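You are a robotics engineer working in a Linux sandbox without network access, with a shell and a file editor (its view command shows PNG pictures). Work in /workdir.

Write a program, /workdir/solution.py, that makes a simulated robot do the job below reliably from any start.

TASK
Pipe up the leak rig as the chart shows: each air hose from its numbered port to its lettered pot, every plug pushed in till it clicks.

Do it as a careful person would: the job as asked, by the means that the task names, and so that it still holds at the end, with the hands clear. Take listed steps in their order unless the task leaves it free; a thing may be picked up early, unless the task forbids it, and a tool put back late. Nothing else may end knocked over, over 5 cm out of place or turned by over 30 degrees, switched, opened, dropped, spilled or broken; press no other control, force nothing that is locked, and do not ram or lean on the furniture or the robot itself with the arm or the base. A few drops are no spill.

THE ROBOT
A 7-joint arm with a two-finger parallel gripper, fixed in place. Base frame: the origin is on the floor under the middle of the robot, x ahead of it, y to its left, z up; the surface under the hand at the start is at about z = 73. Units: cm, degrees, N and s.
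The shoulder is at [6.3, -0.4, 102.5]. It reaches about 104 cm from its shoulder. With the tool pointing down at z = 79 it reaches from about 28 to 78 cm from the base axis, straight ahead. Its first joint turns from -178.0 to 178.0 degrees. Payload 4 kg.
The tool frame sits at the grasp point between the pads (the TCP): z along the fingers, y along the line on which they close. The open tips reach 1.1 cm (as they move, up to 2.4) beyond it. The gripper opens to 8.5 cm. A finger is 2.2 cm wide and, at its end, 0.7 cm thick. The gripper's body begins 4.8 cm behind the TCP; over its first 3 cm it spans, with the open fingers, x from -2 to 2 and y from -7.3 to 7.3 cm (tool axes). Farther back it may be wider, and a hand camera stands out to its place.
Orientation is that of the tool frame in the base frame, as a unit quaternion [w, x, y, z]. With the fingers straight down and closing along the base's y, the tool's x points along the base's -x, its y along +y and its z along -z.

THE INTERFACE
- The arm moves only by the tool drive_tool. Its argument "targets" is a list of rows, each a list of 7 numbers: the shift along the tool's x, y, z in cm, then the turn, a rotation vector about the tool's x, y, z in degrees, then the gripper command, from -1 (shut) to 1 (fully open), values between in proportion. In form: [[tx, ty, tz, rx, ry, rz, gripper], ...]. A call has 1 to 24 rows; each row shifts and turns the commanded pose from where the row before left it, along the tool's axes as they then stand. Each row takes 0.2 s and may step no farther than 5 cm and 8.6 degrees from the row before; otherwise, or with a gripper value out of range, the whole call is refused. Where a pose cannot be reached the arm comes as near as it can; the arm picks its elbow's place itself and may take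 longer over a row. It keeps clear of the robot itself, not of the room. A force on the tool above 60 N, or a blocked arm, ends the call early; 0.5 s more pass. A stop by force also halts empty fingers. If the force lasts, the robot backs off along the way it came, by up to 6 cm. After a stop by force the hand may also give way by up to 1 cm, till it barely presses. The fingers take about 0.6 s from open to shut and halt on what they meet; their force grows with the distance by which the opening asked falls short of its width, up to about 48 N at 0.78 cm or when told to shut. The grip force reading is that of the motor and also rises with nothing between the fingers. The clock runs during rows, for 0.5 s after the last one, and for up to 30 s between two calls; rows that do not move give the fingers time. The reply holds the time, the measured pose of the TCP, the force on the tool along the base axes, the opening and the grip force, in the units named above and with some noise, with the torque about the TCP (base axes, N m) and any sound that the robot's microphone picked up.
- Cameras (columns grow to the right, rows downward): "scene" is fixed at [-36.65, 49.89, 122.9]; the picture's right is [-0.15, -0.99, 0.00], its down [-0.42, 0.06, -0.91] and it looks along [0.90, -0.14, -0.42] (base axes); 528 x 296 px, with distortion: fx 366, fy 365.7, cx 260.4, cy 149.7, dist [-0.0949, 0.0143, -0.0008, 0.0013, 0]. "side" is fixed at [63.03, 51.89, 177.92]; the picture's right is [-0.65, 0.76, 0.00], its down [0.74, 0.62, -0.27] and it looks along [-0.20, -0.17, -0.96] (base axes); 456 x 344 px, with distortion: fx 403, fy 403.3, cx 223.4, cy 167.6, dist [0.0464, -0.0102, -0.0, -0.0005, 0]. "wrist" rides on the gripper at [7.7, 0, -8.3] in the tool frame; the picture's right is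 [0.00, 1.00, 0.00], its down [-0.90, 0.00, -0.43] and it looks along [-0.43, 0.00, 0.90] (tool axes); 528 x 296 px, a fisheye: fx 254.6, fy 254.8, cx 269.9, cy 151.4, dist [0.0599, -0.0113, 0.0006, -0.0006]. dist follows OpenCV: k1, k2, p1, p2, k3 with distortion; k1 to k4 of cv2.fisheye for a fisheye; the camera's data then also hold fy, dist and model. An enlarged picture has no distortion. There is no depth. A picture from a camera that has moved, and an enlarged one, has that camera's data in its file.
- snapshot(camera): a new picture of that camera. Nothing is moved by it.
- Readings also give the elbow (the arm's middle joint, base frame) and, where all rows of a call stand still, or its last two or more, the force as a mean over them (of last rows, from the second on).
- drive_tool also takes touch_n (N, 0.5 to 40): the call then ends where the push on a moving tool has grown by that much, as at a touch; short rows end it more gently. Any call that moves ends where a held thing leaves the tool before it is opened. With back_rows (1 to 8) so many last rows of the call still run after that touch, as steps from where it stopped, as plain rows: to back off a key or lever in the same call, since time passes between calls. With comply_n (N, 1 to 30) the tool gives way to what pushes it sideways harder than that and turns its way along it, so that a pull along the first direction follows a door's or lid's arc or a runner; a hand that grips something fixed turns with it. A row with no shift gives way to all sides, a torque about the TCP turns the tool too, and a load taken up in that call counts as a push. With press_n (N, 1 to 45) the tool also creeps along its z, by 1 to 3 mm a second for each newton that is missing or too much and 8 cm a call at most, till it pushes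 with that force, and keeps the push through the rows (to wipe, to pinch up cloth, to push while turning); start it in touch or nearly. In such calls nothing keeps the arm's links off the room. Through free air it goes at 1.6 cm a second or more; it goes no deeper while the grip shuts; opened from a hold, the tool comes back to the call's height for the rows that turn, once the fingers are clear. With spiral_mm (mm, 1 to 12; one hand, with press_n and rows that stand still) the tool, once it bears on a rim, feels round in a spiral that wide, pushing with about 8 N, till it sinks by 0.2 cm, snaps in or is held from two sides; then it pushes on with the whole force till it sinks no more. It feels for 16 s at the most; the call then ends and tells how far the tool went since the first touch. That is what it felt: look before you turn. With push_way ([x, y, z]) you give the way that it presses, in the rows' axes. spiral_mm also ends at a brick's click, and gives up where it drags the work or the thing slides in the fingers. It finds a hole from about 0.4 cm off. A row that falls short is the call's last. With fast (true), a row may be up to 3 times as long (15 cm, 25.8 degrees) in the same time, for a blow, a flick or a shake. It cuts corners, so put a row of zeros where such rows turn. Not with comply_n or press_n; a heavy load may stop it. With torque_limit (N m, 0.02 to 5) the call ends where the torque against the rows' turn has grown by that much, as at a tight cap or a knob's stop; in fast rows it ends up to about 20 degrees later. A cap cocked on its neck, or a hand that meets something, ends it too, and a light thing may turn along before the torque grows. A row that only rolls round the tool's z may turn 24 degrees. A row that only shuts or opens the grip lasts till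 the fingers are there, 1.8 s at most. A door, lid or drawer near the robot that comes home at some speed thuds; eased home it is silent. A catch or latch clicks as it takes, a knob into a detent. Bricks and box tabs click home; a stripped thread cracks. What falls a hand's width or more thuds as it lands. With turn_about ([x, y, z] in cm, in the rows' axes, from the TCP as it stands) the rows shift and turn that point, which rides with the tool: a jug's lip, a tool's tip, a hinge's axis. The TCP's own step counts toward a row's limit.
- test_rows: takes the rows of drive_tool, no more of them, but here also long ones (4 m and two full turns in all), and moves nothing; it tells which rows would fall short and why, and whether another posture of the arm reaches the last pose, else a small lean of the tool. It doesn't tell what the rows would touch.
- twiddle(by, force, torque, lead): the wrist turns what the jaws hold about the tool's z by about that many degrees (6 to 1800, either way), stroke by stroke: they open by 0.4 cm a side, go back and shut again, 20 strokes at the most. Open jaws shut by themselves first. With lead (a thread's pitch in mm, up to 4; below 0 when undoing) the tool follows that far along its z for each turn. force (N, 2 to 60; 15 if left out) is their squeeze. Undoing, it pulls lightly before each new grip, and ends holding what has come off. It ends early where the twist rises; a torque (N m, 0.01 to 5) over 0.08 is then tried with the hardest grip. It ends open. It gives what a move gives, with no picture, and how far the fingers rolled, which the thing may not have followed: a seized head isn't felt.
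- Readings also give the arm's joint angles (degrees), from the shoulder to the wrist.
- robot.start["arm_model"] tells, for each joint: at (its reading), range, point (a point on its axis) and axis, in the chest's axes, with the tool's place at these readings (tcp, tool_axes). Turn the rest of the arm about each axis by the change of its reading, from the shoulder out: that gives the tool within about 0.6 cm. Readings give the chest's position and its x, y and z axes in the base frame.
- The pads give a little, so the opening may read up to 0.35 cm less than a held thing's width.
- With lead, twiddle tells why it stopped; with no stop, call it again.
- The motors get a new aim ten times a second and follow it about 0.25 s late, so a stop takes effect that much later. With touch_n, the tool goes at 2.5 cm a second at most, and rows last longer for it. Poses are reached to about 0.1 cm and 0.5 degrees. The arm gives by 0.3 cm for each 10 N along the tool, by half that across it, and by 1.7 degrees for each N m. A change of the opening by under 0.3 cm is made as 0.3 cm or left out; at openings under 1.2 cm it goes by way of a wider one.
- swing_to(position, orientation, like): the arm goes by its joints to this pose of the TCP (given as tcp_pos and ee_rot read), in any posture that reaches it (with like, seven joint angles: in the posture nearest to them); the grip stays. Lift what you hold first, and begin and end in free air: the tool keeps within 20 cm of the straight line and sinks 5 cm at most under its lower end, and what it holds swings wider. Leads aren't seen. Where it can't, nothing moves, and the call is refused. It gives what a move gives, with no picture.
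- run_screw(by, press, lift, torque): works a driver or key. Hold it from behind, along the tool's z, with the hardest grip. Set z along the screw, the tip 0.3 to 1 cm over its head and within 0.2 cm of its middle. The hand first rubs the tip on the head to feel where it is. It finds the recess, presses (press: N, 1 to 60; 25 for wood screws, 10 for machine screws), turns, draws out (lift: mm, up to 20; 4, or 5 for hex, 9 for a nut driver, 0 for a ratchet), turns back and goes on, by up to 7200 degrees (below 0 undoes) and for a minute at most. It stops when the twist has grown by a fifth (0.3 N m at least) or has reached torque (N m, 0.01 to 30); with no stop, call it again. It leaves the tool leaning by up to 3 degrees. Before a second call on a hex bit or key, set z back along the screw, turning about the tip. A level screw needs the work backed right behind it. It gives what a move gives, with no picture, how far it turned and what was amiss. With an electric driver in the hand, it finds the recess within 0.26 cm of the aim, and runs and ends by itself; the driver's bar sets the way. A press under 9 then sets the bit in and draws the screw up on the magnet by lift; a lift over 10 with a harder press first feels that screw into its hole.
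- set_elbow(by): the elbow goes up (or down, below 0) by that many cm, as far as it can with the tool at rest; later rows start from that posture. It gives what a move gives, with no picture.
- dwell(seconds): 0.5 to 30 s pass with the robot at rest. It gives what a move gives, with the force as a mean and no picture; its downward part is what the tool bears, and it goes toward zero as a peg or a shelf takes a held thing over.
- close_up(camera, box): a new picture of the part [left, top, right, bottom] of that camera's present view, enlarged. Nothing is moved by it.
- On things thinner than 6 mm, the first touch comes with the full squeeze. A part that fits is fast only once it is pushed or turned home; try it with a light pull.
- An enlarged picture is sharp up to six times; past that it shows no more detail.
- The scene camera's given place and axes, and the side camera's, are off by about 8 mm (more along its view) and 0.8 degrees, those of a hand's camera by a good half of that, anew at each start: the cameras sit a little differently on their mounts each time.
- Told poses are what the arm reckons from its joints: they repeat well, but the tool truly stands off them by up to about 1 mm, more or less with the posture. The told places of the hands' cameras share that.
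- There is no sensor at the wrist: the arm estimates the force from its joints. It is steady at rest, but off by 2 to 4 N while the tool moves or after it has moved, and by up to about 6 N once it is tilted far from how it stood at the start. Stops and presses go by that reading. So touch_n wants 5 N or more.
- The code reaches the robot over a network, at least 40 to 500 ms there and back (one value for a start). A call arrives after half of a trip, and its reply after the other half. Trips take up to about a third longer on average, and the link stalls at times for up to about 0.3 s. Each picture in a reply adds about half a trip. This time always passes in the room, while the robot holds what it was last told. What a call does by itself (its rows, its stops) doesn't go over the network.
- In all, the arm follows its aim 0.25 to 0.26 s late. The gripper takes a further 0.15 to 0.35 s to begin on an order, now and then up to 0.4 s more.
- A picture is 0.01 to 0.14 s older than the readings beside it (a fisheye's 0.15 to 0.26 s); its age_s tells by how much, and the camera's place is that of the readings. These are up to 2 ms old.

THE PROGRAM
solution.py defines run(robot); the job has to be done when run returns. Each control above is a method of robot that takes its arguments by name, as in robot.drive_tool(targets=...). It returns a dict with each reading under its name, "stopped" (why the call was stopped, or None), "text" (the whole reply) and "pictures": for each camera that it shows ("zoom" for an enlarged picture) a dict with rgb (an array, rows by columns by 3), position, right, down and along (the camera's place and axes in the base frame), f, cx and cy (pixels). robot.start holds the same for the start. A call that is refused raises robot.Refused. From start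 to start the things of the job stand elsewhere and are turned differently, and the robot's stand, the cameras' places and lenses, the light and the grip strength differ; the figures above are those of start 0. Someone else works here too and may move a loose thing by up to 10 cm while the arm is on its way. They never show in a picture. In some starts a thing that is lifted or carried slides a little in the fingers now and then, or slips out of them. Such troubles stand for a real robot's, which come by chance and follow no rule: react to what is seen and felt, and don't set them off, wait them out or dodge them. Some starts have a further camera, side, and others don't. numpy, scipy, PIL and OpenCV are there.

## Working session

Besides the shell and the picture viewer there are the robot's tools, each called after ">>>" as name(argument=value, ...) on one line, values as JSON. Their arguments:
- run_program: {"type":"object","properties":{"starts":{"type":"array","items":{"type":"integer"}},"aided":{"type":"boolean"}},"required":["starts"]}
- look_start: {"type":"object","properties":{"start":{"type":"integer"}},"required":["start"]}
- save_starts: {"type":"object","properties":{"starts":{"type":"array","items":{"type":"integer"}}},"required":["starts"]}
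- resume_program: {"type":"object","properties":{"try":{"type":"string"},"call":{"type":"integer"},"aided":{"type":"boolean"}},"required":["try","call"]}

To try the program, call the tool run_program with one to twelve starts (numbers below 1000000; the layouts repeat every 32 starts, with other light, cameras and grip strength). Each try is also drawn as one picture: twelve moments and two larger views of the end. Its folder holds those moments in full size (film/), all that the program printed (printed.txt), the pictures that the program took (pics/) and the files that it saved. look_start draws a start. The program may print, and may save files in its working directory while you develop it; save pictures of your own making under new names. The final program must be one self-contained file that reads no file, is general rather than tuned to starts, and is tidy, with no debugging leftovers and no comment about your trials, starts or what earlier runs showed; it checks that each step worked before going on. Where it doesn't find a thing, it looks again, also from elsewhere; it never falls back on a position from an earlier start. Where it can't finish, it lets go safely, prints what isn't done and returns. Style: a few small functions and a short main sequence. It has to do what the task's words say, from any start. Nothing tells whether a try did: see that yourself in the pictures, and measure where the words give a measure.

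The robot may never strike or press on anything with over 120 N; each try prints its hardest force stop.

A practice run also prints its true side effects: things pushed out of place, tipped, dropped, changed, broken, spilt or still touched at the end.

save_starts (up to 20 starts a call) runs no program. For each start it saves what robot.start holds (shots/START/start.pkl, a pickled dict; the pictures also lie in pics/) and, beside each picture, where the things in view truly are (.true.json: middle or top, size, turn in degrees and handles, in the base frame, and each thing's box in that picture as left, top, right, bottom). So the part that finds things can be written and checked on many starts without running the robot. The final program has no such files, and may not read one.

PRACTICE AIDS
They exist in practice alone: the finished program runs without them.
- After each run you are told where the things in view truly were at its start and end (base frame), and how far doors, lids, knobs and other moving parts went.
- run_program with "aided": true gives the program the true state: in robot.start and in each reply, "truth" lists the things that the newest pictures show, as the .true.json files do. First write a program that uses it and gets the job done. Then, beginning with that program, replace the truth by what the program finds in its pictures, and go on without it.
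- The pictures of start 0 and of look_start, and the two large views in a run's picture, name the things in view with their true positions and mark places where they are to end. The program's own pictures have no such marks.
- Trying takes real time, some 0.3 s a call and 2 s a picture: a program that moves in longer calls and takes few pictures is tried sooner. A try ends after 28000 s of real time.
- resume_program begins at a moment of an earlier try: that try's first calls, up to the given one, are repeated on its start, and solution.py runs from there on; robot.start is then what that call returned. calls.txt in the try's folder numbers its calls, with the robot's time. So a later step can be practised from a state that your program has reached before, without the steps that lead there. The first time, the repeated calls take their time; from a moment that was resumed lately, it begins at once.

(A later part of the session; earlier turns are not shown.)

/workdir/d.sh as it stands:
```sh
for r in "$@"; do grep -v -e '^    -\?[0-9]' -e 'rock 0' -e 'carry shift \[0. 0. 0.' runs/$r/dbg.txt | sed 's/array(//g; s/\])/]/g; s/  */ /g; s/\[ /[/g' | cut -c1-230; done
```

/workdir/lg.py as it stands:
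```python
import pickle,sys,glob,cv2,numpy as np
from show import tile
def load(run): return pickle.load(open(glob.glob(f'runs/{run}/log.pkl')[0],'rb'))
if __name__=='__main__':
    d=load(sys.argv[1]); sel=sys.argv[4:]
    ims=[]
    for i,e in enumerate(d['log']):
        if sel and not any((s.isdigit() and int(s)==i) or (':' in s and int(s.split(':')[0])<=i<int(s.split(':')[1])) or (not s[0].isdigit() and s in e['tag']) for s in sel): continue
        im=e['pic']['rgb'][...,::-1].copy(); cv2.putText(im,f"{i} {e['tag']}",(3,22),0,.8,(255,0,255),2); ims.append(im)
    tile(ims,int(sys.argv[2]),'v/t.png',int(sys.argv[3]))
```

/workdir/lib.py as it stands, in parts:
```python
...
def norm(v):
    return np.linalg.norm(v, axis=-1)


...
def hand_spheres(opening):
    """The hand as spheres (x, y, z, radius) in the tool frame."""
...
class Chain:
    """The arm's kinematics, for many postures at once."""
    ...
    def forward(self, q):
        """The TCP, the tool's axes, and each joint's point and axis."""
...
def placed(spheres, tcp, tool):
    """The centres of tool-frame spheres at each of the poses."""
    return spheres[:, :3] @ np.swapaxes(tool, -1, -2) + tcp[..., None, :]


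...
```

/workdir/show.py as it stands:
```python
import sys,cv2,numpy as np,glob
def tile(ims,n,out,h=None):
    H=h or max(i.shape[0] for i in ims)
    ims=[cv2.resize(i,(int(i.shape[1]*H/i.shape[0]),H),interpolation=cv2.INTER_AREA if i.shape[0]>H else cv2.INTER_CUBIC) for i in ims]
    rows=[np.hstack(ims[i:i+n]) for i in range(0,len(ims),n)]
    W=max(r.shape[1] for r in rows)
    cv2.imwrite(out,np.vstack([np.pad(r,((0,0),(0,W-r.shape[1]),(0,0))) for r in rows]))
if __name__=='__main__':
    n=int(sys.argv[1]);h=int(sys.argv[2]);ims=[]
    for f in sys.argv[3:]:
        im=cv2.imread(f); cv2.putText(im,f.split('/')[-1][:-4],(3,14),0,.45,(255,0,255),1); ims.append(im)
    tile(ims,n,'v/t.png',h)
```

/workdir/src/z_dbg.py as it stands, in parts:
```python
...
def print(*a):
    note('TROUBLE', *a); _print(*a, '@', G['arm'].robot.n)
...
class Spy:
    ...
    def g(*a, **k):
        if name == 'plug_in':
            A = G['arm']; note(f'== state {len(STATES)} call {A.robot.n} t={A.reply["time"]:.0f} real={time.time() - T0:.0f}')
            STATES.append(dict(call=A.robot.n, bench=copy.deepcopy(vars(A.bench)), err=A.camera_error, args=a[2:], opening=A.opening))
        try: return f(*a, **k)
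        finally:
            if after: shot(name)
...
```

>>> run_program(starts=[2])

```text
start 2: the program ran to its end; ended at 209 s after 117 calls; force stops 0; side effects: none; picture: runs/027_start2/film.png
truly, at the start (base frame, cm): air hose middle [11.7, 47.6, 73.3]; hose plug middle [20.8, 44.3, 73.7], turned -103.0 degrees; hose plug middle [21.3, 48.6, 73.7], turned -100.0 degrees; air hose middle [64.6, 4.7, 73.3]; hose plug middle [57.1, 10.8, 73.7], turned -155.0 degrees; hose plug middle [60.6, 13.5, 73.7], turned 76.0 degrees; air hose middle [24.3, 53.1, 73.3]; hose plug middle [29.3, 44.8, 73.7], turned 145.0 degrees; hose plug middle [32.5, 47.8, 73.7], turned 130.0 degrees; air hose middle [71.1, 8.4, 73.3]; hose plug middle [65.0, 16.0, 73.7], turned 161.0 degrees; hose plug middle [68.9, 17.9, 73.7], turned 38.0 degrees; air hose middle [34.2, 64.4, 73.3]; hose plug middle [38.0, 55.5, 73.7], turned 72.0 degrees; hose plug middle [41.5, 58.1, 73.7], turned 124.0 degrees; hose chart middle [56.3, 65.5, 86.3], turned -48.0 degrees
truly, at the end (base frame, cm): air hose middle [11.7, 47.6, 73.3]; hose plug middle [20.8, 44.3, 73.7], turned -103.0 degrees; hose plug middle [21.3, 48.6, 73.7], turned -100.0 degrees; air hose middle [64.6, 4.7, 73.3]; hose plug middle [57.1, 10.8, 73.7], turned -155.0 degrees; hose plug middle [60.6, 13.5, 73.7], turned 76.0 degrees; air hose middle [24.3, 53.1, 73.3]; hose plug middle [29.3, 44.8, 73.7], turned 145.0 degrees; hose plug middle [32.5, 47.8, 73.7], turned 130.0 degrees; air hose middle [71.1, 8.4, 73.3]; hose plug middle [65.0, 16.0, 73.7], turned 161.0 degrees; hose plug middle [68.9, 17.9, 73.7], turned 38.0 degrees; air hose middle [34.2, 64.4, 73.3]; hose plug middle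 [38.0, 55.5, 73.7], turned 72.0 degrees; hose plug middle [41.5, 58.1, 73.7], turned 124.0 degrees
seated  goes 0 real 154
```

```bash
cd /workdir && sh d.sh 027_start2 | cut -c1-170
```

```text
rig [38.22 34.04 73.09 -45.05 -0.28 0.34 0.76 0.08 -0.11 0.06] 55 0.00443490741501578 0.01964407532661916
 !! refused swing_to it found no way there; nothing [82. 6. -5. 132. 106. 53. -150.] [102. 17. 0. 117. 61. 45. -155.]
 !! refused swing_to it found no way there; nothing [89. 12. -6. 124. 84. 49. -153.] [102. 17. 0. 117. 61. 45. -155.]
 !! refused swing_to it found no way there; nothing [94. 15. -5. 121. 73. 48. -154.] [102. 17. 0. 117. 61. 45. -155.]
 !! refused swing_to it found no way there; nothing [94. 15. -5. 121. 73. 48. -154.] [98. 16. -2. 119. 67. 46. -155.]
 !! refused swing_to it found no way there; nothing [94. 15. -5. 121. 73. 48. -154.] [98. 21. 0. 103. 41. 54. -156.]
 !! refused swing_to it found no way there; nothing [94. 15. -5. 121. 73. 48. -154.] [96. 18. -2. 112. 57. 51. -155.]
 !! refused swing_to it found no way there; nothing [93. 16. -5. 116. 65. 50. -155.] [96. 18. -2. 112. 57. 51. -155.]
 !! refused swing_to it found no way there; nothing [93. 17. -6. 114. 62. 51. -156.] [96. 18. -2. 112. 57. 51. -155.]
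 !! refused swing_to it found no way there; nothing [93. 17. -6. 114. 62. 51. -156.] [102. 25. 23. 98. 21. 61. -153.]
 !! refused swing_to it found no way there; nothing [93. 17. -6. 114. 62. 51. -156.] [98. 21. 9. 106. 41. 56. -154.]
 !! refused swing_to it found no way there; nothing [95. 19. 1. 110. 52. 53. -155.] [98. 21. 9. 106. 41. 56. -154.]
 !! refused swing_to it found no way there; nothing [96. 20. 4. 108. 47. 55. -155.] [98. 21. 9. 106. 41. 56. -154.]
--- synthetic
ok [30. 15. 20. 110. -70. -20. -30.] [29.5 15. 19.3 110.1 -69.8 -20.4 -30. ] 1.3
ok [30. 15. 20. 110. -70. -12. -30.] [28.8 15. 18.3 109.9 -71. -12.7 -28.8] 1.2
ok [30. 15. 20. 110. -70. -8. -30.] [28.3 14.9 17.8 110. -70.8 -8.6 -28.9] 1.0
ok [30. 15. 20. 110. -70. -5. -30.] [28.8 14.9 18.5 109.9 -71.9 -5.4 -27.8] 1.0
ok [30. 15. 20. 110. -70. -2. -30.] [29.8 15. 19.9 109.9 -73.6 -1.9 -26.4] 0.9
ok [30. 15. 20. 110. -70. 0. -30.] [25.7 14.8 14.5 110.1 -72.2 -1.7 -27.2] 1.1
ok [30. 15. 20. 110. -70. 2. -30.] [31.5 15.1 21.9 110. -71.7 2.4 -28.4] 1.0
ok [30. 15. 20. 110. -70. 5. -30.] [31.7 15.1 22.1 109.9 -70.6 5.4 -29.6] 0.9
ok [30. 15. 20. 110. -70. 8. -30.] [28.8 14.9 18.5 109.8 -67.9 7.6 -31.9] 1.0
ok [30. 15. 20. 110. -70. 12. -30.] [27.1 14.9 16.6 110. -68.9 11.5 -30.7] 1.0
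ok [30. 15. 20. 110. -70. 20. -30.] [29.4 15. 19.2 109.9 -68.8 19.6 -31.2] 1.2
ok [30. 15. 20. 110. -70. -20. -30.] [29.8 14.9 20. 109.8 -70.8 -19.5 -29. ] 2.8
ok [30. 15. 20. 110. -70. 20. -30.] [26.7 14.8 15.7 110.1 -69.2 18.5 -30.5] 2.8
ok [30. 15. 20. 110. -70. -10. -30.] [31.6 15.1 22.2 110. -69. -9.2 -31.1] 2.3
ok [30. 15. 20. 110. -70. 10. -30.] [28.6 15. 18.2 109.9 -69.2 9.4 -30.4] 1.8
ok [30. 15. 20. 110. -70. -40. -30.] [29.7 14.9 19.6 110. -70.2 -40.1 -29.7] 3.3
ok [30. 15. 20. 110. -70. 40. -30.] [27.4 14.9 16.8 109.9 -69.4 39.2 -30.3] 4.7
ok [30. 10. 20. 110. -70. 40. -30.] [27. 10. 16.6 109.8 -69.3 39.5 -30.6] 1.1
ok [30. 6. 20. 110. -70. 40. -30.] [26.7 6. 16.4 109.8 -69.2 39.7 -30.7] 0.9
ok [30. 3. 20. 110. -70. 40. -30.] [26.3 3.1 16.3 109.8 -69.8 40.1 -30.1] 0.9
ok [30. 0. 20. 110. -70. 40. -30.] [26. 0.1 16.1 109.8 -69.7 40.2 -30.4] 1.0
ok [30. -3. 20. 110. -70. 40. -30.] [25.7 -2.8 15.9 109.6 -69.5 40.5 -30.5] 0.9
ok [30. -10. 20. 110. -70. 40. -30.] [28.4 -9.9 18.7 109.9 -70.1 40.3 -29.9] 1.1
ok [30. 15. 20. 110. -70. 40. -30.] [27.4 15. 17. 110.1 -69.7 39.5 -29.7] 1.9
ok [30. 50. 20. 60. -70. 60. -30.] [29.7 49.8 19. 60.3 -69.4 59.2 -30. ] 3.0
ok [30. 50. 20. 30. -70. 60. -30.] [30. 50. 20. 30.2 -70.2 60. -29.7] 2.1
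ok [30. 50. 20. 20. -70. 60. -30.] [30. 49.8 19.1 20.5 -69.2 59.5 -30. ] 1.4
ok [30. 50. 20. 12. -70. 60. -30.] [29.8 50.1 18.4 11.8 -68.6 59.9 -29.9] 1.2
ok [30. 50. 20. 8. -70. 60. -30.] [29.7 50.3 18.2 7.2 -68.1 60.1 -30.6] 1.1
ok [30. 50. 20. 5. -70. 60. -30.] [29.8 50.3 18.9 4.6 -68.9 60.2 -30.3] 1.1
ok [30. 50. 20. 30. -70. 60. -30.] [30. 49.9 20. 30.1 -69.9 60. -30. ] 1.9
```

```bash
cd /workdir && python3 - <<'E'
from dev import *
for r in ('027_start2','026_start10','026_start1','026_start9','026_start5','026_start3','026_start14','026_start21'):
    d=load(r); print(r,{k:np.round(v['position']) for k,v in d['start']['pictures'].items()}, sum('refused' in l for l in open(f'runs/{r}/dbg.txt')))
d=load('027_start2'); c=Chain(d['start'])
Q=np.array([[82,6,-5,132,106,53,-150],[94,15,-5,121,73,48,-154],[98,16,-2,119,67,46,-155],[96,18,-2,112,57,51,-155],[98,21,9,106,41,56,-154],[102,17,0,117,61,45,-155]],float)
tcp,tool,J,_=c.forward(Q); print(tcp); print(J[:,5]); print(J[:,3])
d=load('026_start10'); c=Chain(d['start']); print(c.forward(np.array([[123,22,36,117,-71,-17,-37.]]))[0],c.forward(np.array([[123,22,36,117,-71,-17,-37.]]))[2][:,5])
import pickle
P=[pickle.load(open(f,'rb'))['pictures'] for f in sorted(glob.glob('shots/*/start.pkl'))]
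print(np.array([p['scene']['position'] for p in P]).round().tolist())
print(np.array([p['side']['position'] for p in P if 'side' in p]).round().tolist())
E
```

```text
027_start2 {'scene': array([ 52., -55., 115.]), 'wrist': array([ 19.,  38., 110.]), 'side': array([ 47.,  42., 179.])} 12
026_start10 {'scene': array([ 49., -44., 110.]), 'wrist': array([ 30.,  29., 111.]), 'side': array([ 38.,  52., 214.])} 73
026_start1 {'scene': array([ 42., -49., 138.]), 'wrist': array([  6.,  44., 109.]), 'side': array([ 22.,  11., 177.])} 72
026_start9 {'scene': array([ 41., -42., 113.]), 'wrist': array([ 14.,  41., 114.]), 'side': array([ 21.,  41., 179.])} 4
026_start5 {'scene': array([-44.,  23., 107.]), 'wrist': array([ 28.,  30., 115.]), 'side': array([ 35.,  40., 180.])} 8
026_start3 {'scene': array([-28.,  48., 134.]), 'wrist': array([ 44.,  17., 118.]), 'side': array([ 14.,  29., 173.])} 0
026_start14 {'scene': array([ 41., -43., 105.]), 'wrist': array([ 22.,  31., 108.]), 'side': array([ 19.,  43., 180.])} 0
026_start21 {'scene': array([-36.,  68., 107.]), 'wrist': array([ 46.,   5., 109.]), 'side': array([ 32.,  24., 177.])} 0
[[ 31.98  41.5  111.46]
 [ 21.12  44.99 100.48]
 [ 18.68  45.66  99.13]
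 [ 19.86  45.85  99.51]
 [ 23.28  42.39  97.99]
 [ 15.62  46.26  98.01]]
[[  7.41  25.25 120.96]
 [  1.3   32.24 120.54]
 [  0.25  33.26 120.69]
 [  1.02  36.67 122.28]
 [  5.02  40.25 122.88]
 [ -1.36  34.1  120.85]]
[[  7.15   4.21 144.32]
 [  5.8   10.83 143.13]
 [  4.94  11.52 142.92]
 [  5.19  12.95 142.5 ]
 [  4.44  15.08 141.72]
 [  3.98  12.13 142.71]]
[[ 15.29  58.78 102.99]] [[  2.42  35.99 119.51]]
[[-37.0, 50.0, 123.0], [42.0, -49.0, 138.0], [49.0, -44.0, 110.0], [-38.0, 28.0, 118.0], [-40.0, 80.0, 108.0], [-48.0, 54.0, 112.0], [41.0, -43.0, 105.0], [-48.0, 33.0, 113.0], [43.0, -43.0, 115.0], [43.0, -54.0, 181.0], [-52.0, 53.0, 121.0], [-42.0, 67.0, 110.0], [52.0, -55.0, 115.0], [-17.0, 58.0, 155.0], [-36.0, 68.0, 107.0], [-23.0, 74.0, 145.0], [-51.0, 50.0, 169.0], [32.0, -41.0, 115.0], [51.0, -55.0, 109.0], [71.0, -36.0, 133.0], [31.0, -10.0, 164.0], [-48.0, 53.0, 105.0], [-39.0, 50.0, 112.0], [-28.0, 48.0, 134.0], [-29.0, 78.0, 107.0], [-15.0, 55.0, 164.0], [-26.0, 30.0, 154.0], [-44.0, 23.0, 107.0], [40.0, -48.0, 108.0], [79.0, -70.0, 202.0], [-59.0, 66.0, 164.0], [41.0, -42.0, 113.0]]
[[63.0, 52.0, 178.0], [22.0, 11.0, 177.0], [38.0, 52.0, 214.0], [49.0, 16.0, 179.0], [16.0, 17.0, 177.0], [36.0, 6.0, 176.0], [19.0, 43.0, 180.0], [25.0, 9.0, 175.0], [-0.0, 21.0, 209.0], [27.0, 17.0, 178.0], [8.0, 35.0, 177.0], [30.0, 4.0, 174.0], [47.0, 42.0, 179.0], [50.0, 1.0, 173.0], [32.0, 24.0, 177.0], [58.0, 24.0, 175.0], [16.0, 28.0, 173.0], [46.0, 33.0, 181.0], [27.0, 14.0, 179.0], [28.0, 19.0, 173.0], [-12.0, 47.0, 206.0], [4.0, 38.0, 173.0], [31.0, 14.0, 174.0], [14.0, 29.0, 173.0], [39.0, 11.0, 178.0], [28.0, 12.0, 178.0], [42.0, 19.0, 179.0], [35.0, 40.0, 180.0], [15.0, 17.0, 209.0], [29.0, 15.0, 176.0], [14.0, 44.0, 179.0], [21.0, 41.0, 179.0]]
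```

View /workdir/runs/027_start2/film.png

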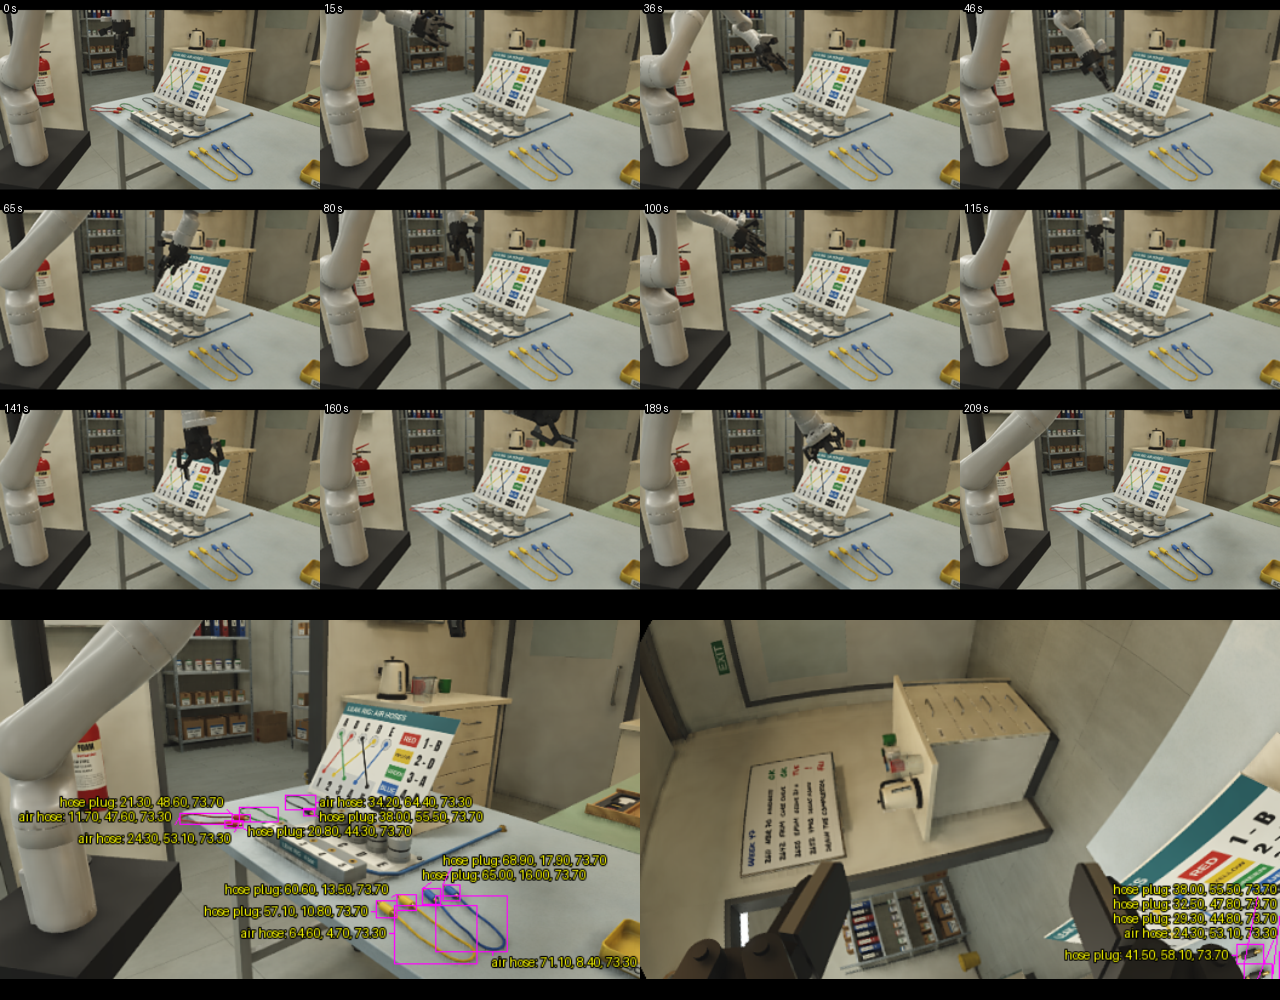

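```bash
cd /workdir && python3 - <<'E'
from dev import *
ims=[]
for r in ('027_start2','026_start10','026_start1','026_start9','026_start5','026_start14'):
    d=load(r)
    for k in ('scene','side'):
        im=d['start']['pictures'][k]['rgb'][...,::-1].copy(); cv2.putText(im,r,(3,22),0,.7,(255,0,255),2); ims.append(im)
tile(ims,4,'v/t.png',330)
print(d['start'].keys()); print(d['start']['text'][:1500])
E
```

```text
dict_keys(['stopped', 'text', 'time', 'tcp_pos', 'ee_rot', 'force', 'ft_torque', 'grip_width', 'finger_force', 'joint angles', 'elbow', 'chest position', 'chest axes', 'truth', 'pictures', 'arm_model'])
time: 0.0
tcp_pos: [30.23, 30.6, 100.03]
ee_rot: [0.0, 0.0, 1.0, 0.0]
force: [0.0, 0.0, 0.0]
ft_torque: [0.0, 0.0, 0.0]
grip_width: 8.53
finger_force: 0.0
joint angles: [46.5, 14.1, -6.3, 99.1, 1.7, 66.9, 126.8]
elbow: [13.4, 7.02, 143.32]
chest position: [0.01, 0.02, 102.48]
chest axes: [[1.0, 0.0, 0.0], [0.0, 1.0, 0.0], [0.0, 0.0, 1.0]]
```

View /workdir/v/t.png

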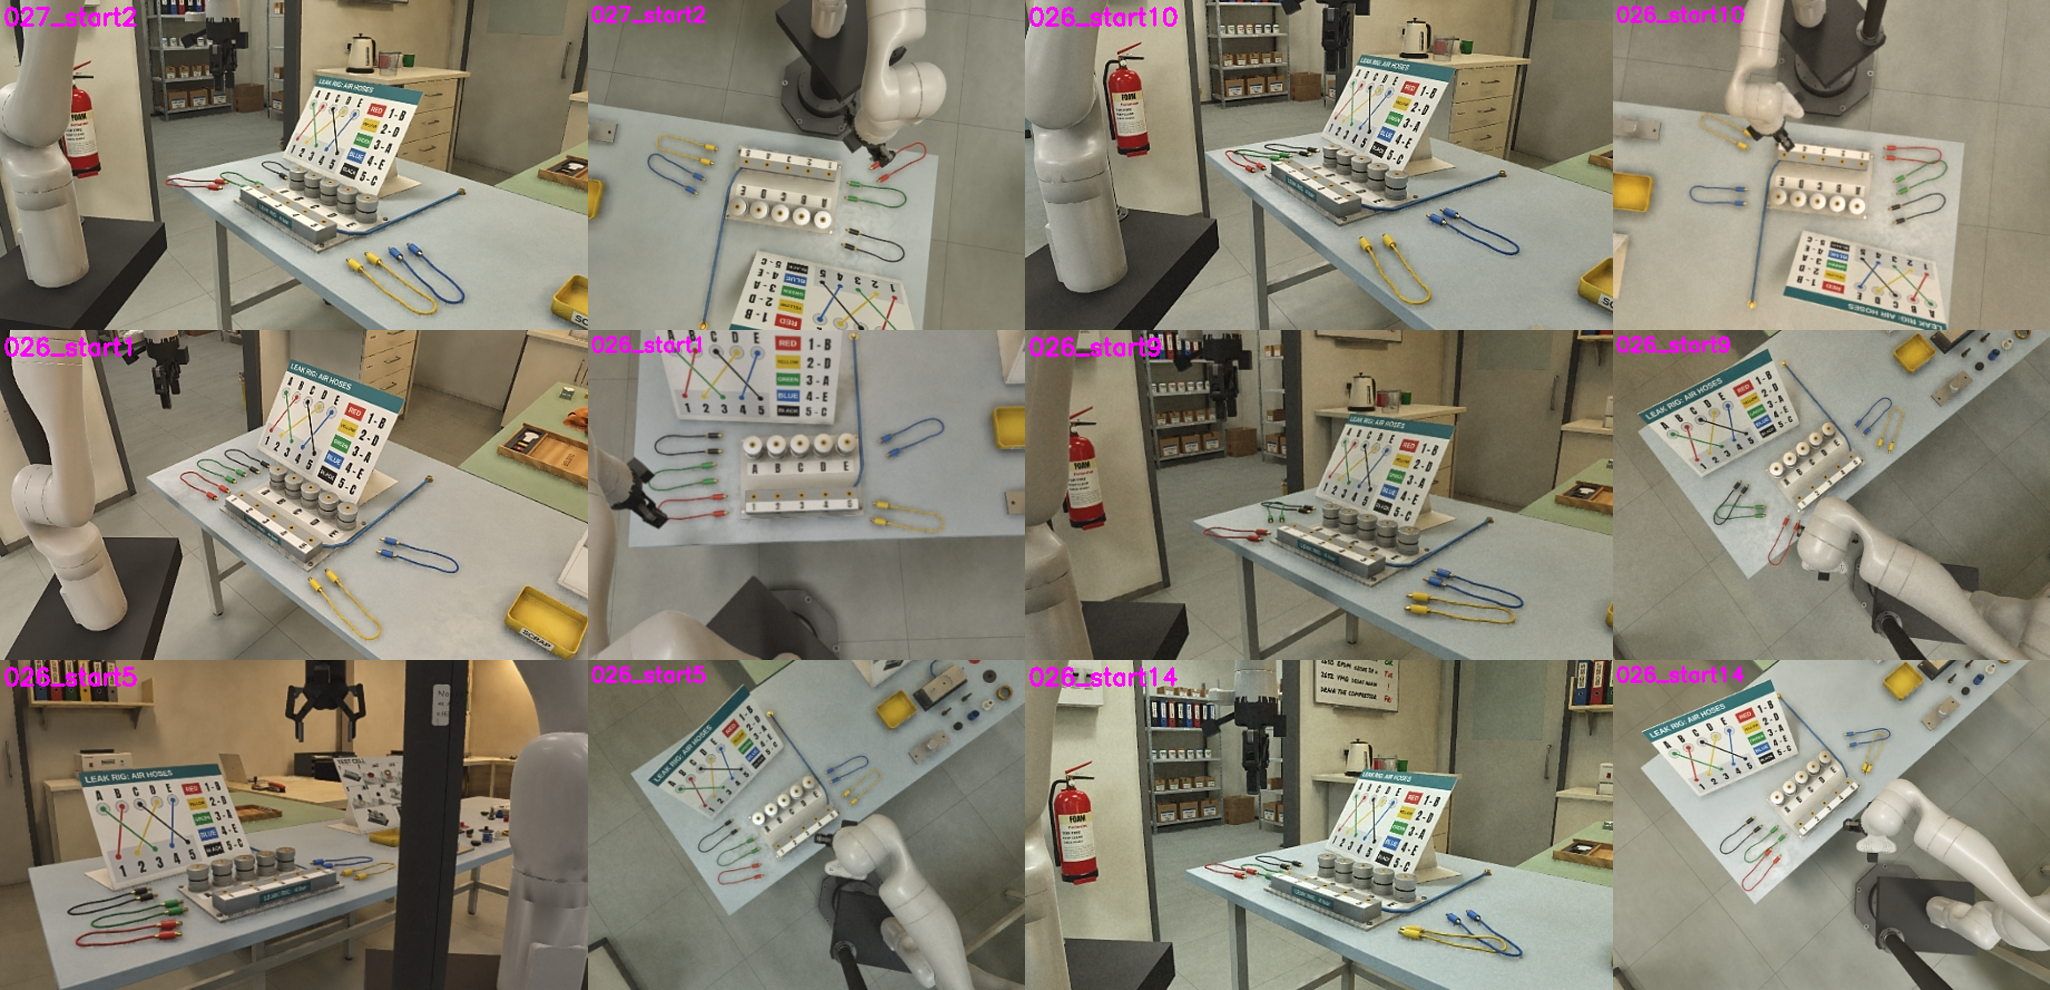

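```bash
cd /workdir && python3 - <<'E'
from dev import *
R=[];ims=[]
for r,px in (('026_start5',(266,302)),('026_start9',(276,304)),('026_start14',(289,294)),('026_start10',(276,40))):
    d=load(r); p=d['start']['pictures']['side']
    ray=np.array([(px[0]-p['cx'])/p['f'],(px[1]-p['cy'])/p['f'],1])@np.array([p['right'],p['down'],p['along']]); o=np.array(p['position'])
    print(r,[(o+ray*(z-o[2])/ray[2]).round(1) for z in (70,74,78)])
import pickle
for f in sorted(glob.glob('shots/*/start.pkl')):
    s=pickle.load(open(f,'rb'))
    for k in ('side','scene'):
        p=s['pictures'].get(k)
        if p is None: continue
        P=np.array([[-10,20,z] for z in range(74,170,8)],float); c=(P-p['position'])@np.array([p['right'],p['down'],p['along']]).T
        u=c[:,:2]/c[:,2:]*p['f']+[p['cx'],p['cy']]; H,W=p['rgb'].shape[:2]
        ok=(c[:,2]>0)&(u[:,0]>0)&(u[:,0]<W)&(u[:,1]>0)&(u[:,1]<H)
        if ok.sum()>=6 and len(ims)<12:
            im=p['rgb'][...,::-1].copy()
            for x in u[ok]: cv2.circle(im,tuple(x.astype(int)),3,(255,0,255),-1)
            cv2.putText(im,f.split('/')[1],(3,22),0,.7,(255,0,255),2); ims.append(im)
tile(ims,4,'v/t.png',300)
E
```

```text
026_start5 [array([-6.8, 16.1, 70. ]), array([-5.3, 16.9, 74. ]), array([-3.8, 17.8, 78. ])]
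026_start9 [array([-7.5, 20.2, 70. ]), array([-6.5, 21. , 74. ]), array([-5.4, 21.8, 78. ])]
026_start14 [array([-7.4, 17.6, 70. ]), array([-6.4, 18.6, 74. ]), array([-5.4, 19.5, 78. ])]
026_start10 [array([-9.6, 18.3, 70. ]), array([-8.3, 19.3, 74. ]), array([-6.9, 20.2, 78. ])]
```

View /workdir/v/t.png

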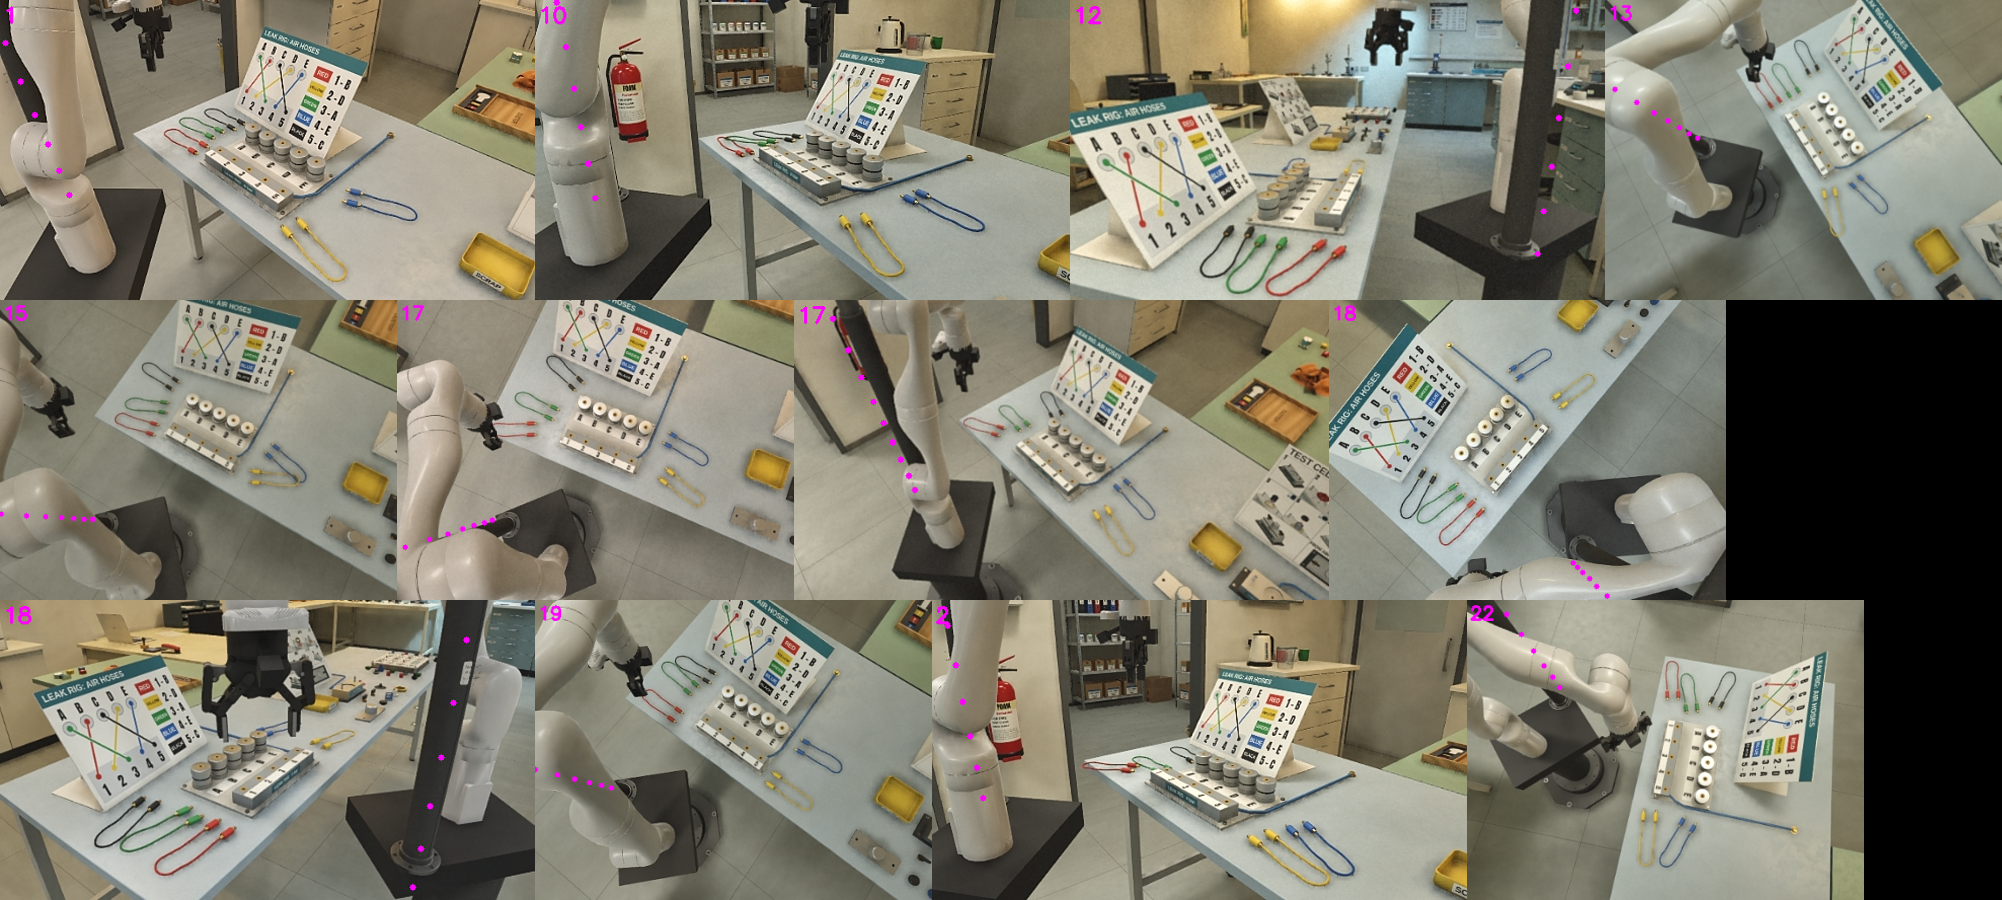

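```bash
cd /workdir && python3 - <<'E'
from dev import *
M=np.array([-7.5,19.5])
def gaps(c,Q):
    tcp,tool,J,_=c.forward(Q); t=np.linspace(0,1,21)[:,None]
    up=J[:,None,1]*(1-t)+J[:,None,3]*t; fo=J[:,None,3]*(1-t)+J[:,None,5]*t; h=hand_spheres(8.5)
    return np.c_[norm(up[...,:2]-M).min(1),norm(fo[...,:2]-M).min(1),(norm(placed(h,tcp,tool)[...,:2]-M)-h[:,3]).min(1)]
for r in sorted(glob.glob('runs/026*'))+['runs/027_start2']:
    d=load(r[5:]); c=Chain(d['start']); Q=np.array([e['q'] for e in d['log'] if 'q' in e]); g=gaps(c,Q)
    print(r,g.min(0),Q[g[:,0].argmin()].round(),Q[g[:,1].argmin()].round())
Q=np.array([[94,15,-5,121,73,48,-154],[96,20,4,108,47,55,-155],[93,17,-6,114,62,51,-156],[98,16,-2,119,67,46,-155],[96,18,-2,112,57,51,-155],[98,21,9,106,41,56,-154],[102,17,0,117,61,45,-155],[102,25,23,98,21,61,-153]],float)
print(gaps(c,Q)); print(c.forward(np.zeros((1,7)))[2])
E
```

```text
runs/026_start1 [ 5.88  7.79 11.11] [112.  42.  21.  76.  26.  79. -98.] [112.  42.  21.  76.  26.  79. -98.]
runs/026_start10 [7.36 9.92 7.21] [108.  53.  18. 122. -30. -42. -12.] [ 108.   44.  -21.   70. -100.  -98.   14.]
runs/026_start14 [ 9.29 11.49 14.32] [ 103.   43.   21.   76.    5.   56. -152.] [ 103.   43.   21.   76.    5.   56. -152.]
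runs/026_start2 [ 8.93 10.26  6.78] [ 104.   49.    1.   76.   38.   79. -115.] [ 102.   33.   52.  102.  -38.   60. -154.]
runs/026_start21 [12.34 14.49 14.44] [  95.   63.    2.   82.   64.   55. -145.] [  89.   29.    2.  106.   67.   38. -149.]
runs/026_start3 [11.26 11.56 12.38] [  98.   34.   53.  102.  -36.   59. -151.] [  98.   34.   53.  102.  -36.   59. -151.]
runs/026_start5 [ 7.61  7.98 11.55] [ 108.   36.   46.   80.  -20.   70. -152.] [ 108.   36.   46.   80.  -20.   70. -152.]
runs/026_start9 [11.8  11.81 13.68] [  96.   66.    2.   70.   44.   72. -138.] [ 97.  29.  29. 123. -86. -26.   9.]
runs/027_start2 [14.02 12.3   6.76] [90. 32. -0. 74. 19. 59. -6.] [ 44.  15. -62. 129. -90. -80.  -4.]
[[15.87 11.23  9.94]
 [13.54 12.3  17.17]
 [15.25 11.64 12.6 ]
 [14.77 10.48 10.25]
 [14.28 11.37 13.63]
 [12.73 12.04 18.71]
 [13.64  9.42 10.3 ]
 [10.49 10.49 24.02]]
[[[  6.01  -0.01  89.63]
  [  6.01  -0.54 102.47]
  [  6.01  -1.18 123.51]
  [  6.    -0.55 144.55]
  [  6.01   0.09 165.39]
  [  6.     0.11 175.98]
  [  6.     0.12 192.73]]]
```

```bash
cd /workdir && sh d.sh 026_start5 | grep -v -e '^ home' -e 'heard snap' -e 'refused swing' | cut -c1-180 | awk '/^== state/{printf "%s@%s | ", $3,$5; next} {print}' | sed -n '/black C/,$p' | head -48; python3 - <<'E'
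from lg import load
d=load('026_start5'); c=d['states'][3]['call']
print([(i,e['tag']) for i,e in enumerate(d['log']) if c-2<int(e['tag'].split('@')[1])<c+70])
E
```

```text
4@344 | black C [([25.03, 9.16, 0.87], [0.99, -0.11, -0.11], 0.93)] (58, 3.4, 0.0, [0.4, -0.9], 1.0, 9.9, [40., 62., -0., 64., 30., 59., -109.])
 look [-0.01 -0.01 -0.04] [0. 0. -0.] 0.86 true [0.08 -0.03 0.24] tilt 86 vs 84
 short [-0.07 0.04 0.01] [-0.7 1.5 1. ]
 look [0.03 -0.05 -0.02] [0. 0.03 -0.01] 0.49 true [-0.02 -0.05 0.23] tilt 87 vs 85
TROUBLE black hose, socket C: the fingers closed to 2.21 cm, which is not the plug alone
5@373 | black C [([24.96, 9.34, 0.86], [0.99, -0.11, -0.1 ], 0.96)] (66, 3.4, -0.12, [0.4, -0.9], 1.0, 8.9, [37., 57., -0., 73., 26., 46., -108.])
 look [0.01 -0.03 -0.04] [0. -0.01 -0. ] 0.8 true [0.07 -0.02 0.24] tilt 86 vs 85
 short [0.03 0.03 -0.01] [0.1 -1.9 0.3]
 look [0.05 -0.02 -0.05] [0. 0. -0.01] 0.75 true [0.03 -0. 0.28] tilt 85 vs 85
TROUBLE black hose, socket C: the fingers closed to 2.24 cm, which is not the plug alone
6@400 | black C [([24.92, 9.57, 0.83], [0.99, -0.09, -0.1 ], 0.98)] (66, 3.4, -0.12, [0.4, -0.9], 1.0, 9.8, [37., 57., -0., 73., 26., 45., -107.])
 look [0.01 -0. -0.07] [0. -0.01 -0. ] 0.81 true [0.06 -0.03 0.22] tilt 85 vs 85
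 short [-0.05 0.03 -0.02] [-0.3 0.1 -0.1]
 look [0.03 -0.02 -0.04] [0. 0. -0.01] 0.74 true [0.03 -0.01 0.26] tilt 85 vs 85
TROUBLE black hose, socket C: the fingers closed to 2.21 cm, which is not the plug alone
7@427 | black C [([24.83, 9.78, 0.82], [0.99, -0.1 , -0.13], 0.98)] (58, 3.4, -0.12, [0.5, -0.8], 1.0, 10.3, [40., 59., -0., 72., 34., 49., -116.])
 look [0.02 -0.02 -0.07] [0. -0.01 -0. ] 0.82 true [0.04 -0.02 0.23] tilt 85 vs 83
 short [-0.1 0.03 -0.03] [-0.6 0.3 -0.4]
 look [0.05 -0.01 -0.04] [0. 0.01 -0.01] 0.7 true [-0.01 -0.01 0.26] tilt 85 vs 83
TROUBLE black hose, socket C: the fingers closed to 2.21 cm, which is not the plug alone
8@454 | black C [([24.8 , 10.08, 0.81], [0.99, -0.06, -0.14], 0.96)] (50, 3.4, -0.12, [0.5, -0.8], 1.0, 9.0, [44., 61., -0., 72., 43., 52., -124.])
 look [0.03 -0.02 -0.07] [0. 0. -0.] 0.84 true [0.1 -0.01 0.15] tilt 84 vs 82
 short [0.01 0.05 -0.01] [0.4 0.3 -0.4]
 look [0.02 -0.04 -0.07] [0. 0.01 -0.01] 0.62 true [0.08 0.03 0.22] tilt 84 vs 82
TROUBLE black hose, socket C: the fingers closed to 2.15 cm, which is not the plug alone
9@481 | black C [([24.74, 10.24, 0.84], [0.99, -0.04, -0.13], 0.93)] (58, 3.4, -0.12, [0.5, -0.8], 1.0, 12.7, [40., 58., -0., 73., 34., 47., -113.])
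 look [0.03 -0.04 -0.05] [0. -0. -0.] 0.76 true [0.05 -0.02 0.23] tilt 84 vs 83
 short [-0.03 -0. -0.03] [0. 0.9 -0.4]
 look [0.04 -0.03 -0.03] [0. 0.01 -0.01] 0.67 true [0.01 0.01 0.26] tilt 84 vs 83
TROUBLE black hose, socket C: the fingers closed to 2.21 cm, which is not the plug alone
10@508 | black C [([24.73, 10.45, 0.84], [0.99, -0.02, -0.15], 0.91)] (50, 3.4, -0.12, [0.6, -0.8], 1.0, 9.3, [43., 60., -0., 73., 43., 50., -122.])
 look [0.04 -0.06 -0.08] [0. 0. -0.] 0.75 true [0.02 -0.01 0.15] tilt 84 vs 82
 short [-0.04 0.04 0.02] [1.9 1.1 0.7]
 look [0.02 0.01 -0.04] [0. 0.01 -0.01] 0.59 true [-0.01 -0.02 0.19] tilt 84 vs 82
TROUBLE black hose, socket C: the fingers closed to 2.15 cm, which is not the plug alone
11@535 | black C [([24.71, 10.76, 0.82], [0.99, 0. , -0.13], 0.87)] (58, 3.4, -0.12, [-0., -1.], 0.9, 11.7, [40., 58., -0., 74., 35., 45., -111.])
 look [0.01 -0.03 -0.06] [-0. 0. 0.] 0.74 true [0.08 -0.01 0.11] tilt 84 vs 82
 !! drive_tool stopped in row 2: the force on the tool changed by as much as was asked; the commanded pose now lies on the row's line, as far along as the tool got @ 554
 short [0.08 -0.12 -0.47] [0.7 0.4 0. ]
 look [0.04 -0.08 -0.08] [0. 0. -0.01] 0.7 true [0.1 -0.01 0.23] tilt 84 vs 83
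TROUBLE black hose, socket C: the fingers closed to 0.0 cm, which is not the plug alone
 !! drive_tool stopped in row 1: the held thing left the tool; the commanded pose is now the measured one @ 558
12@573 | red 1 [([-25.65, -5.22, 0.74], [0.92, -0.39, 0. ], 1.0), ([-23.95, -1.18, 0.74], [0.92, -0.39, -0. ], 1.0)] (66, 3.4, 0.0, [0.4, -0.9], 1.0, 5.3, [82., 74., 0., 35., 12., 92., -151
 look [-0.02 -0.05 -0.01] [-0.01 0. 0.01] 1.0 true [0.1 -0.05 0.18] tilt 90 vs 89
 short [-0. 0.01 0.04] [0.8 1.6 -1.2]
 look [-0. 0. 0.02] [-0. -0. 0.] 1.0 true [0.11 -0.05 0.16] tilt 90 vs 89
 look [-0.03 0.03 0.07] [-0. -0. 0.] 0.98 true [0.13 -0.06 0.15] tilt 90 vs 89
 lean [-0.42 -0.91 0. ] far end [-34. -0.1 0.75] [96. 54. 0. 117. 100. 64. 10.] 2.7
[(44, 'S-let_go@281'), (45, 'scan@285'), (46, 'scan@289'), (47, 'scan@292'), (48, 'pick@299'), (49, 'pick@303'), (50, 'look_at_hold@307'), (51, 'S-hang_and_trail@322'), (52, 'look_at_hold@324'), (53, 'S-let_go@344'), (54, 'scan@349')]
```

```bash
cd /workdir && python3 - <<'E'
from dev import *
ims=[]
for r,st in (('026_start5',4),('026_start9',9),('026_start10',3)):
    d=load(r); c=d['states'][st]['call']; n=d['states'][st+1]['call']
    E=[e for e in d['log'] if c<=int(e['tag'].split('@')[1])<=n]
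    for e in (E[1:2]+E[3:7]+E[-1:])[:5]:
        im=e['pic']['rgb'][...,::-1].copy(); cv2.putText(im,r[4:]+e['tag'],(3,22),0,.8,(255,0,255),2); ims.append(im)
tile(ims,5,'v/t.png',360)
E
for r in 9 10; do sh d.sh 026_start$r | sed -n '/^black C/,/TROUBLE/p' | head -12 | cut -c1-180; done
```

```text
black C [([23.43, 7.32, 0.84], [0.98, -0.15, -0.08], 0.79)] (58, 3.4, -0.12, [0.5, -0.9], 1.0, 9.2, [43., 63., -0., 62., 34., 57., -119.])
 look [0.04 0.05 -0.07] [-0. 0. 0.] 0.54 true [-0.02 0.07 0.2 ] tilt 85 vs 85
 short [0.09 -0.4 -0.48] [-0.1 1.5 6.5]
TROUBLE black hose, socket C: the fingers met something before they were round the plug
black C [([23.45, 7.31, 0.84], [0.98, -0.15, -0.11], 0.75)] (58, 2.0, -0.24, [0.4, -0.9], 1.0, 8.5, [43., 60., -0., 72., 40., 46., -129.])
 look [0.04 0.02 -0.1 ] [0. -0. -0.] 0.56 true [-0.02 0.1 0.21] tilt 85 vs 84
 short [0.16 -0.38 -0.6 ] [-2.8 0.7 7.6]
TROUBLE black hose, socket C: the fingers met something before they were round the plug
black C [([23.39, 7.43, 0.81], [0.97, -0.22, -0.1 ], 0.77)] (58, 3.4, -0.12, [-0., -1.], 0.9, 10.0, [43., 65., -0., 58., 32., 60., -120.])
 look [0.02 0.02 -0.09] [-0. 0. 0.] 0.55 true [0.01 0.14 0.18] tilt 85 vs 84
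 short [0.06 -0.15 -0.21] [-2.2 0.3 3.2]
 look [0.02 0.41 -0.14] [0. 0. -0.] 0.51 true [-0.06 0.1 0.13] tilt 84 vs 84
black C [([23.47, 1.06, 0.8 ], [0.72, 0.69, -0.03], 0.91)] (58, 3.4, -0.01, [0.5, -0.9], 1.0, 3.3, [44., 43., -0., 124., -66., -23., 23.])
 look [-0.01 -0.03 -0.02] [-0.01 0.01 0.01] 1.0 true [0.03 0.11 0.08] tilt 89 vs 88
 short [0.03 -0.02 0.02] [1.5 0. 0.1]
 look [1.11 -0.87 0.52] [-0. 0.09 -0. ] 0.73 true [0.01 0.03 0.19] tilt 90 vs 88
 short [0.04 -0.09 -0. ] [1.2 -1.8 1.1]
 look [0.18 -1.05 0.21] [-0.01 0.11 -0. ] 0.0 true [1.14 -0.43 0.96] tilt 90 vs 87
TROUBLE black hose, socket C: the fingers closed to 0.28 cm, which is not the plug alone
black C [([24.65, 4.24, 0.68], [0.69, 0.72, -0.01], 0.94)] (66, 3.4, -0.01, [0.4, -0.9], 1.0, 4.0, [24., 46., -21., 113., -92., -28., 63.])
 look [0.07 -0.05 -0.05] [0. 0.01 -0. ] 1.0 true [0.11 0.13 0.04] tilt 90 vs 90
 short [-0.12 -0.03 -0.02] [1.3 0. -0.4]
 look [0.08 -0.02 -0.07] [0. 0. -0.] 0.55 true [0.03 0.15 0.11] tilt 90 vs 90
 look [-0.01 -0.12 -0.04] [-0.02 -0.01 0.04] 0.98 true [0.15 0.12 0.02] tilt 90 vs 87
```

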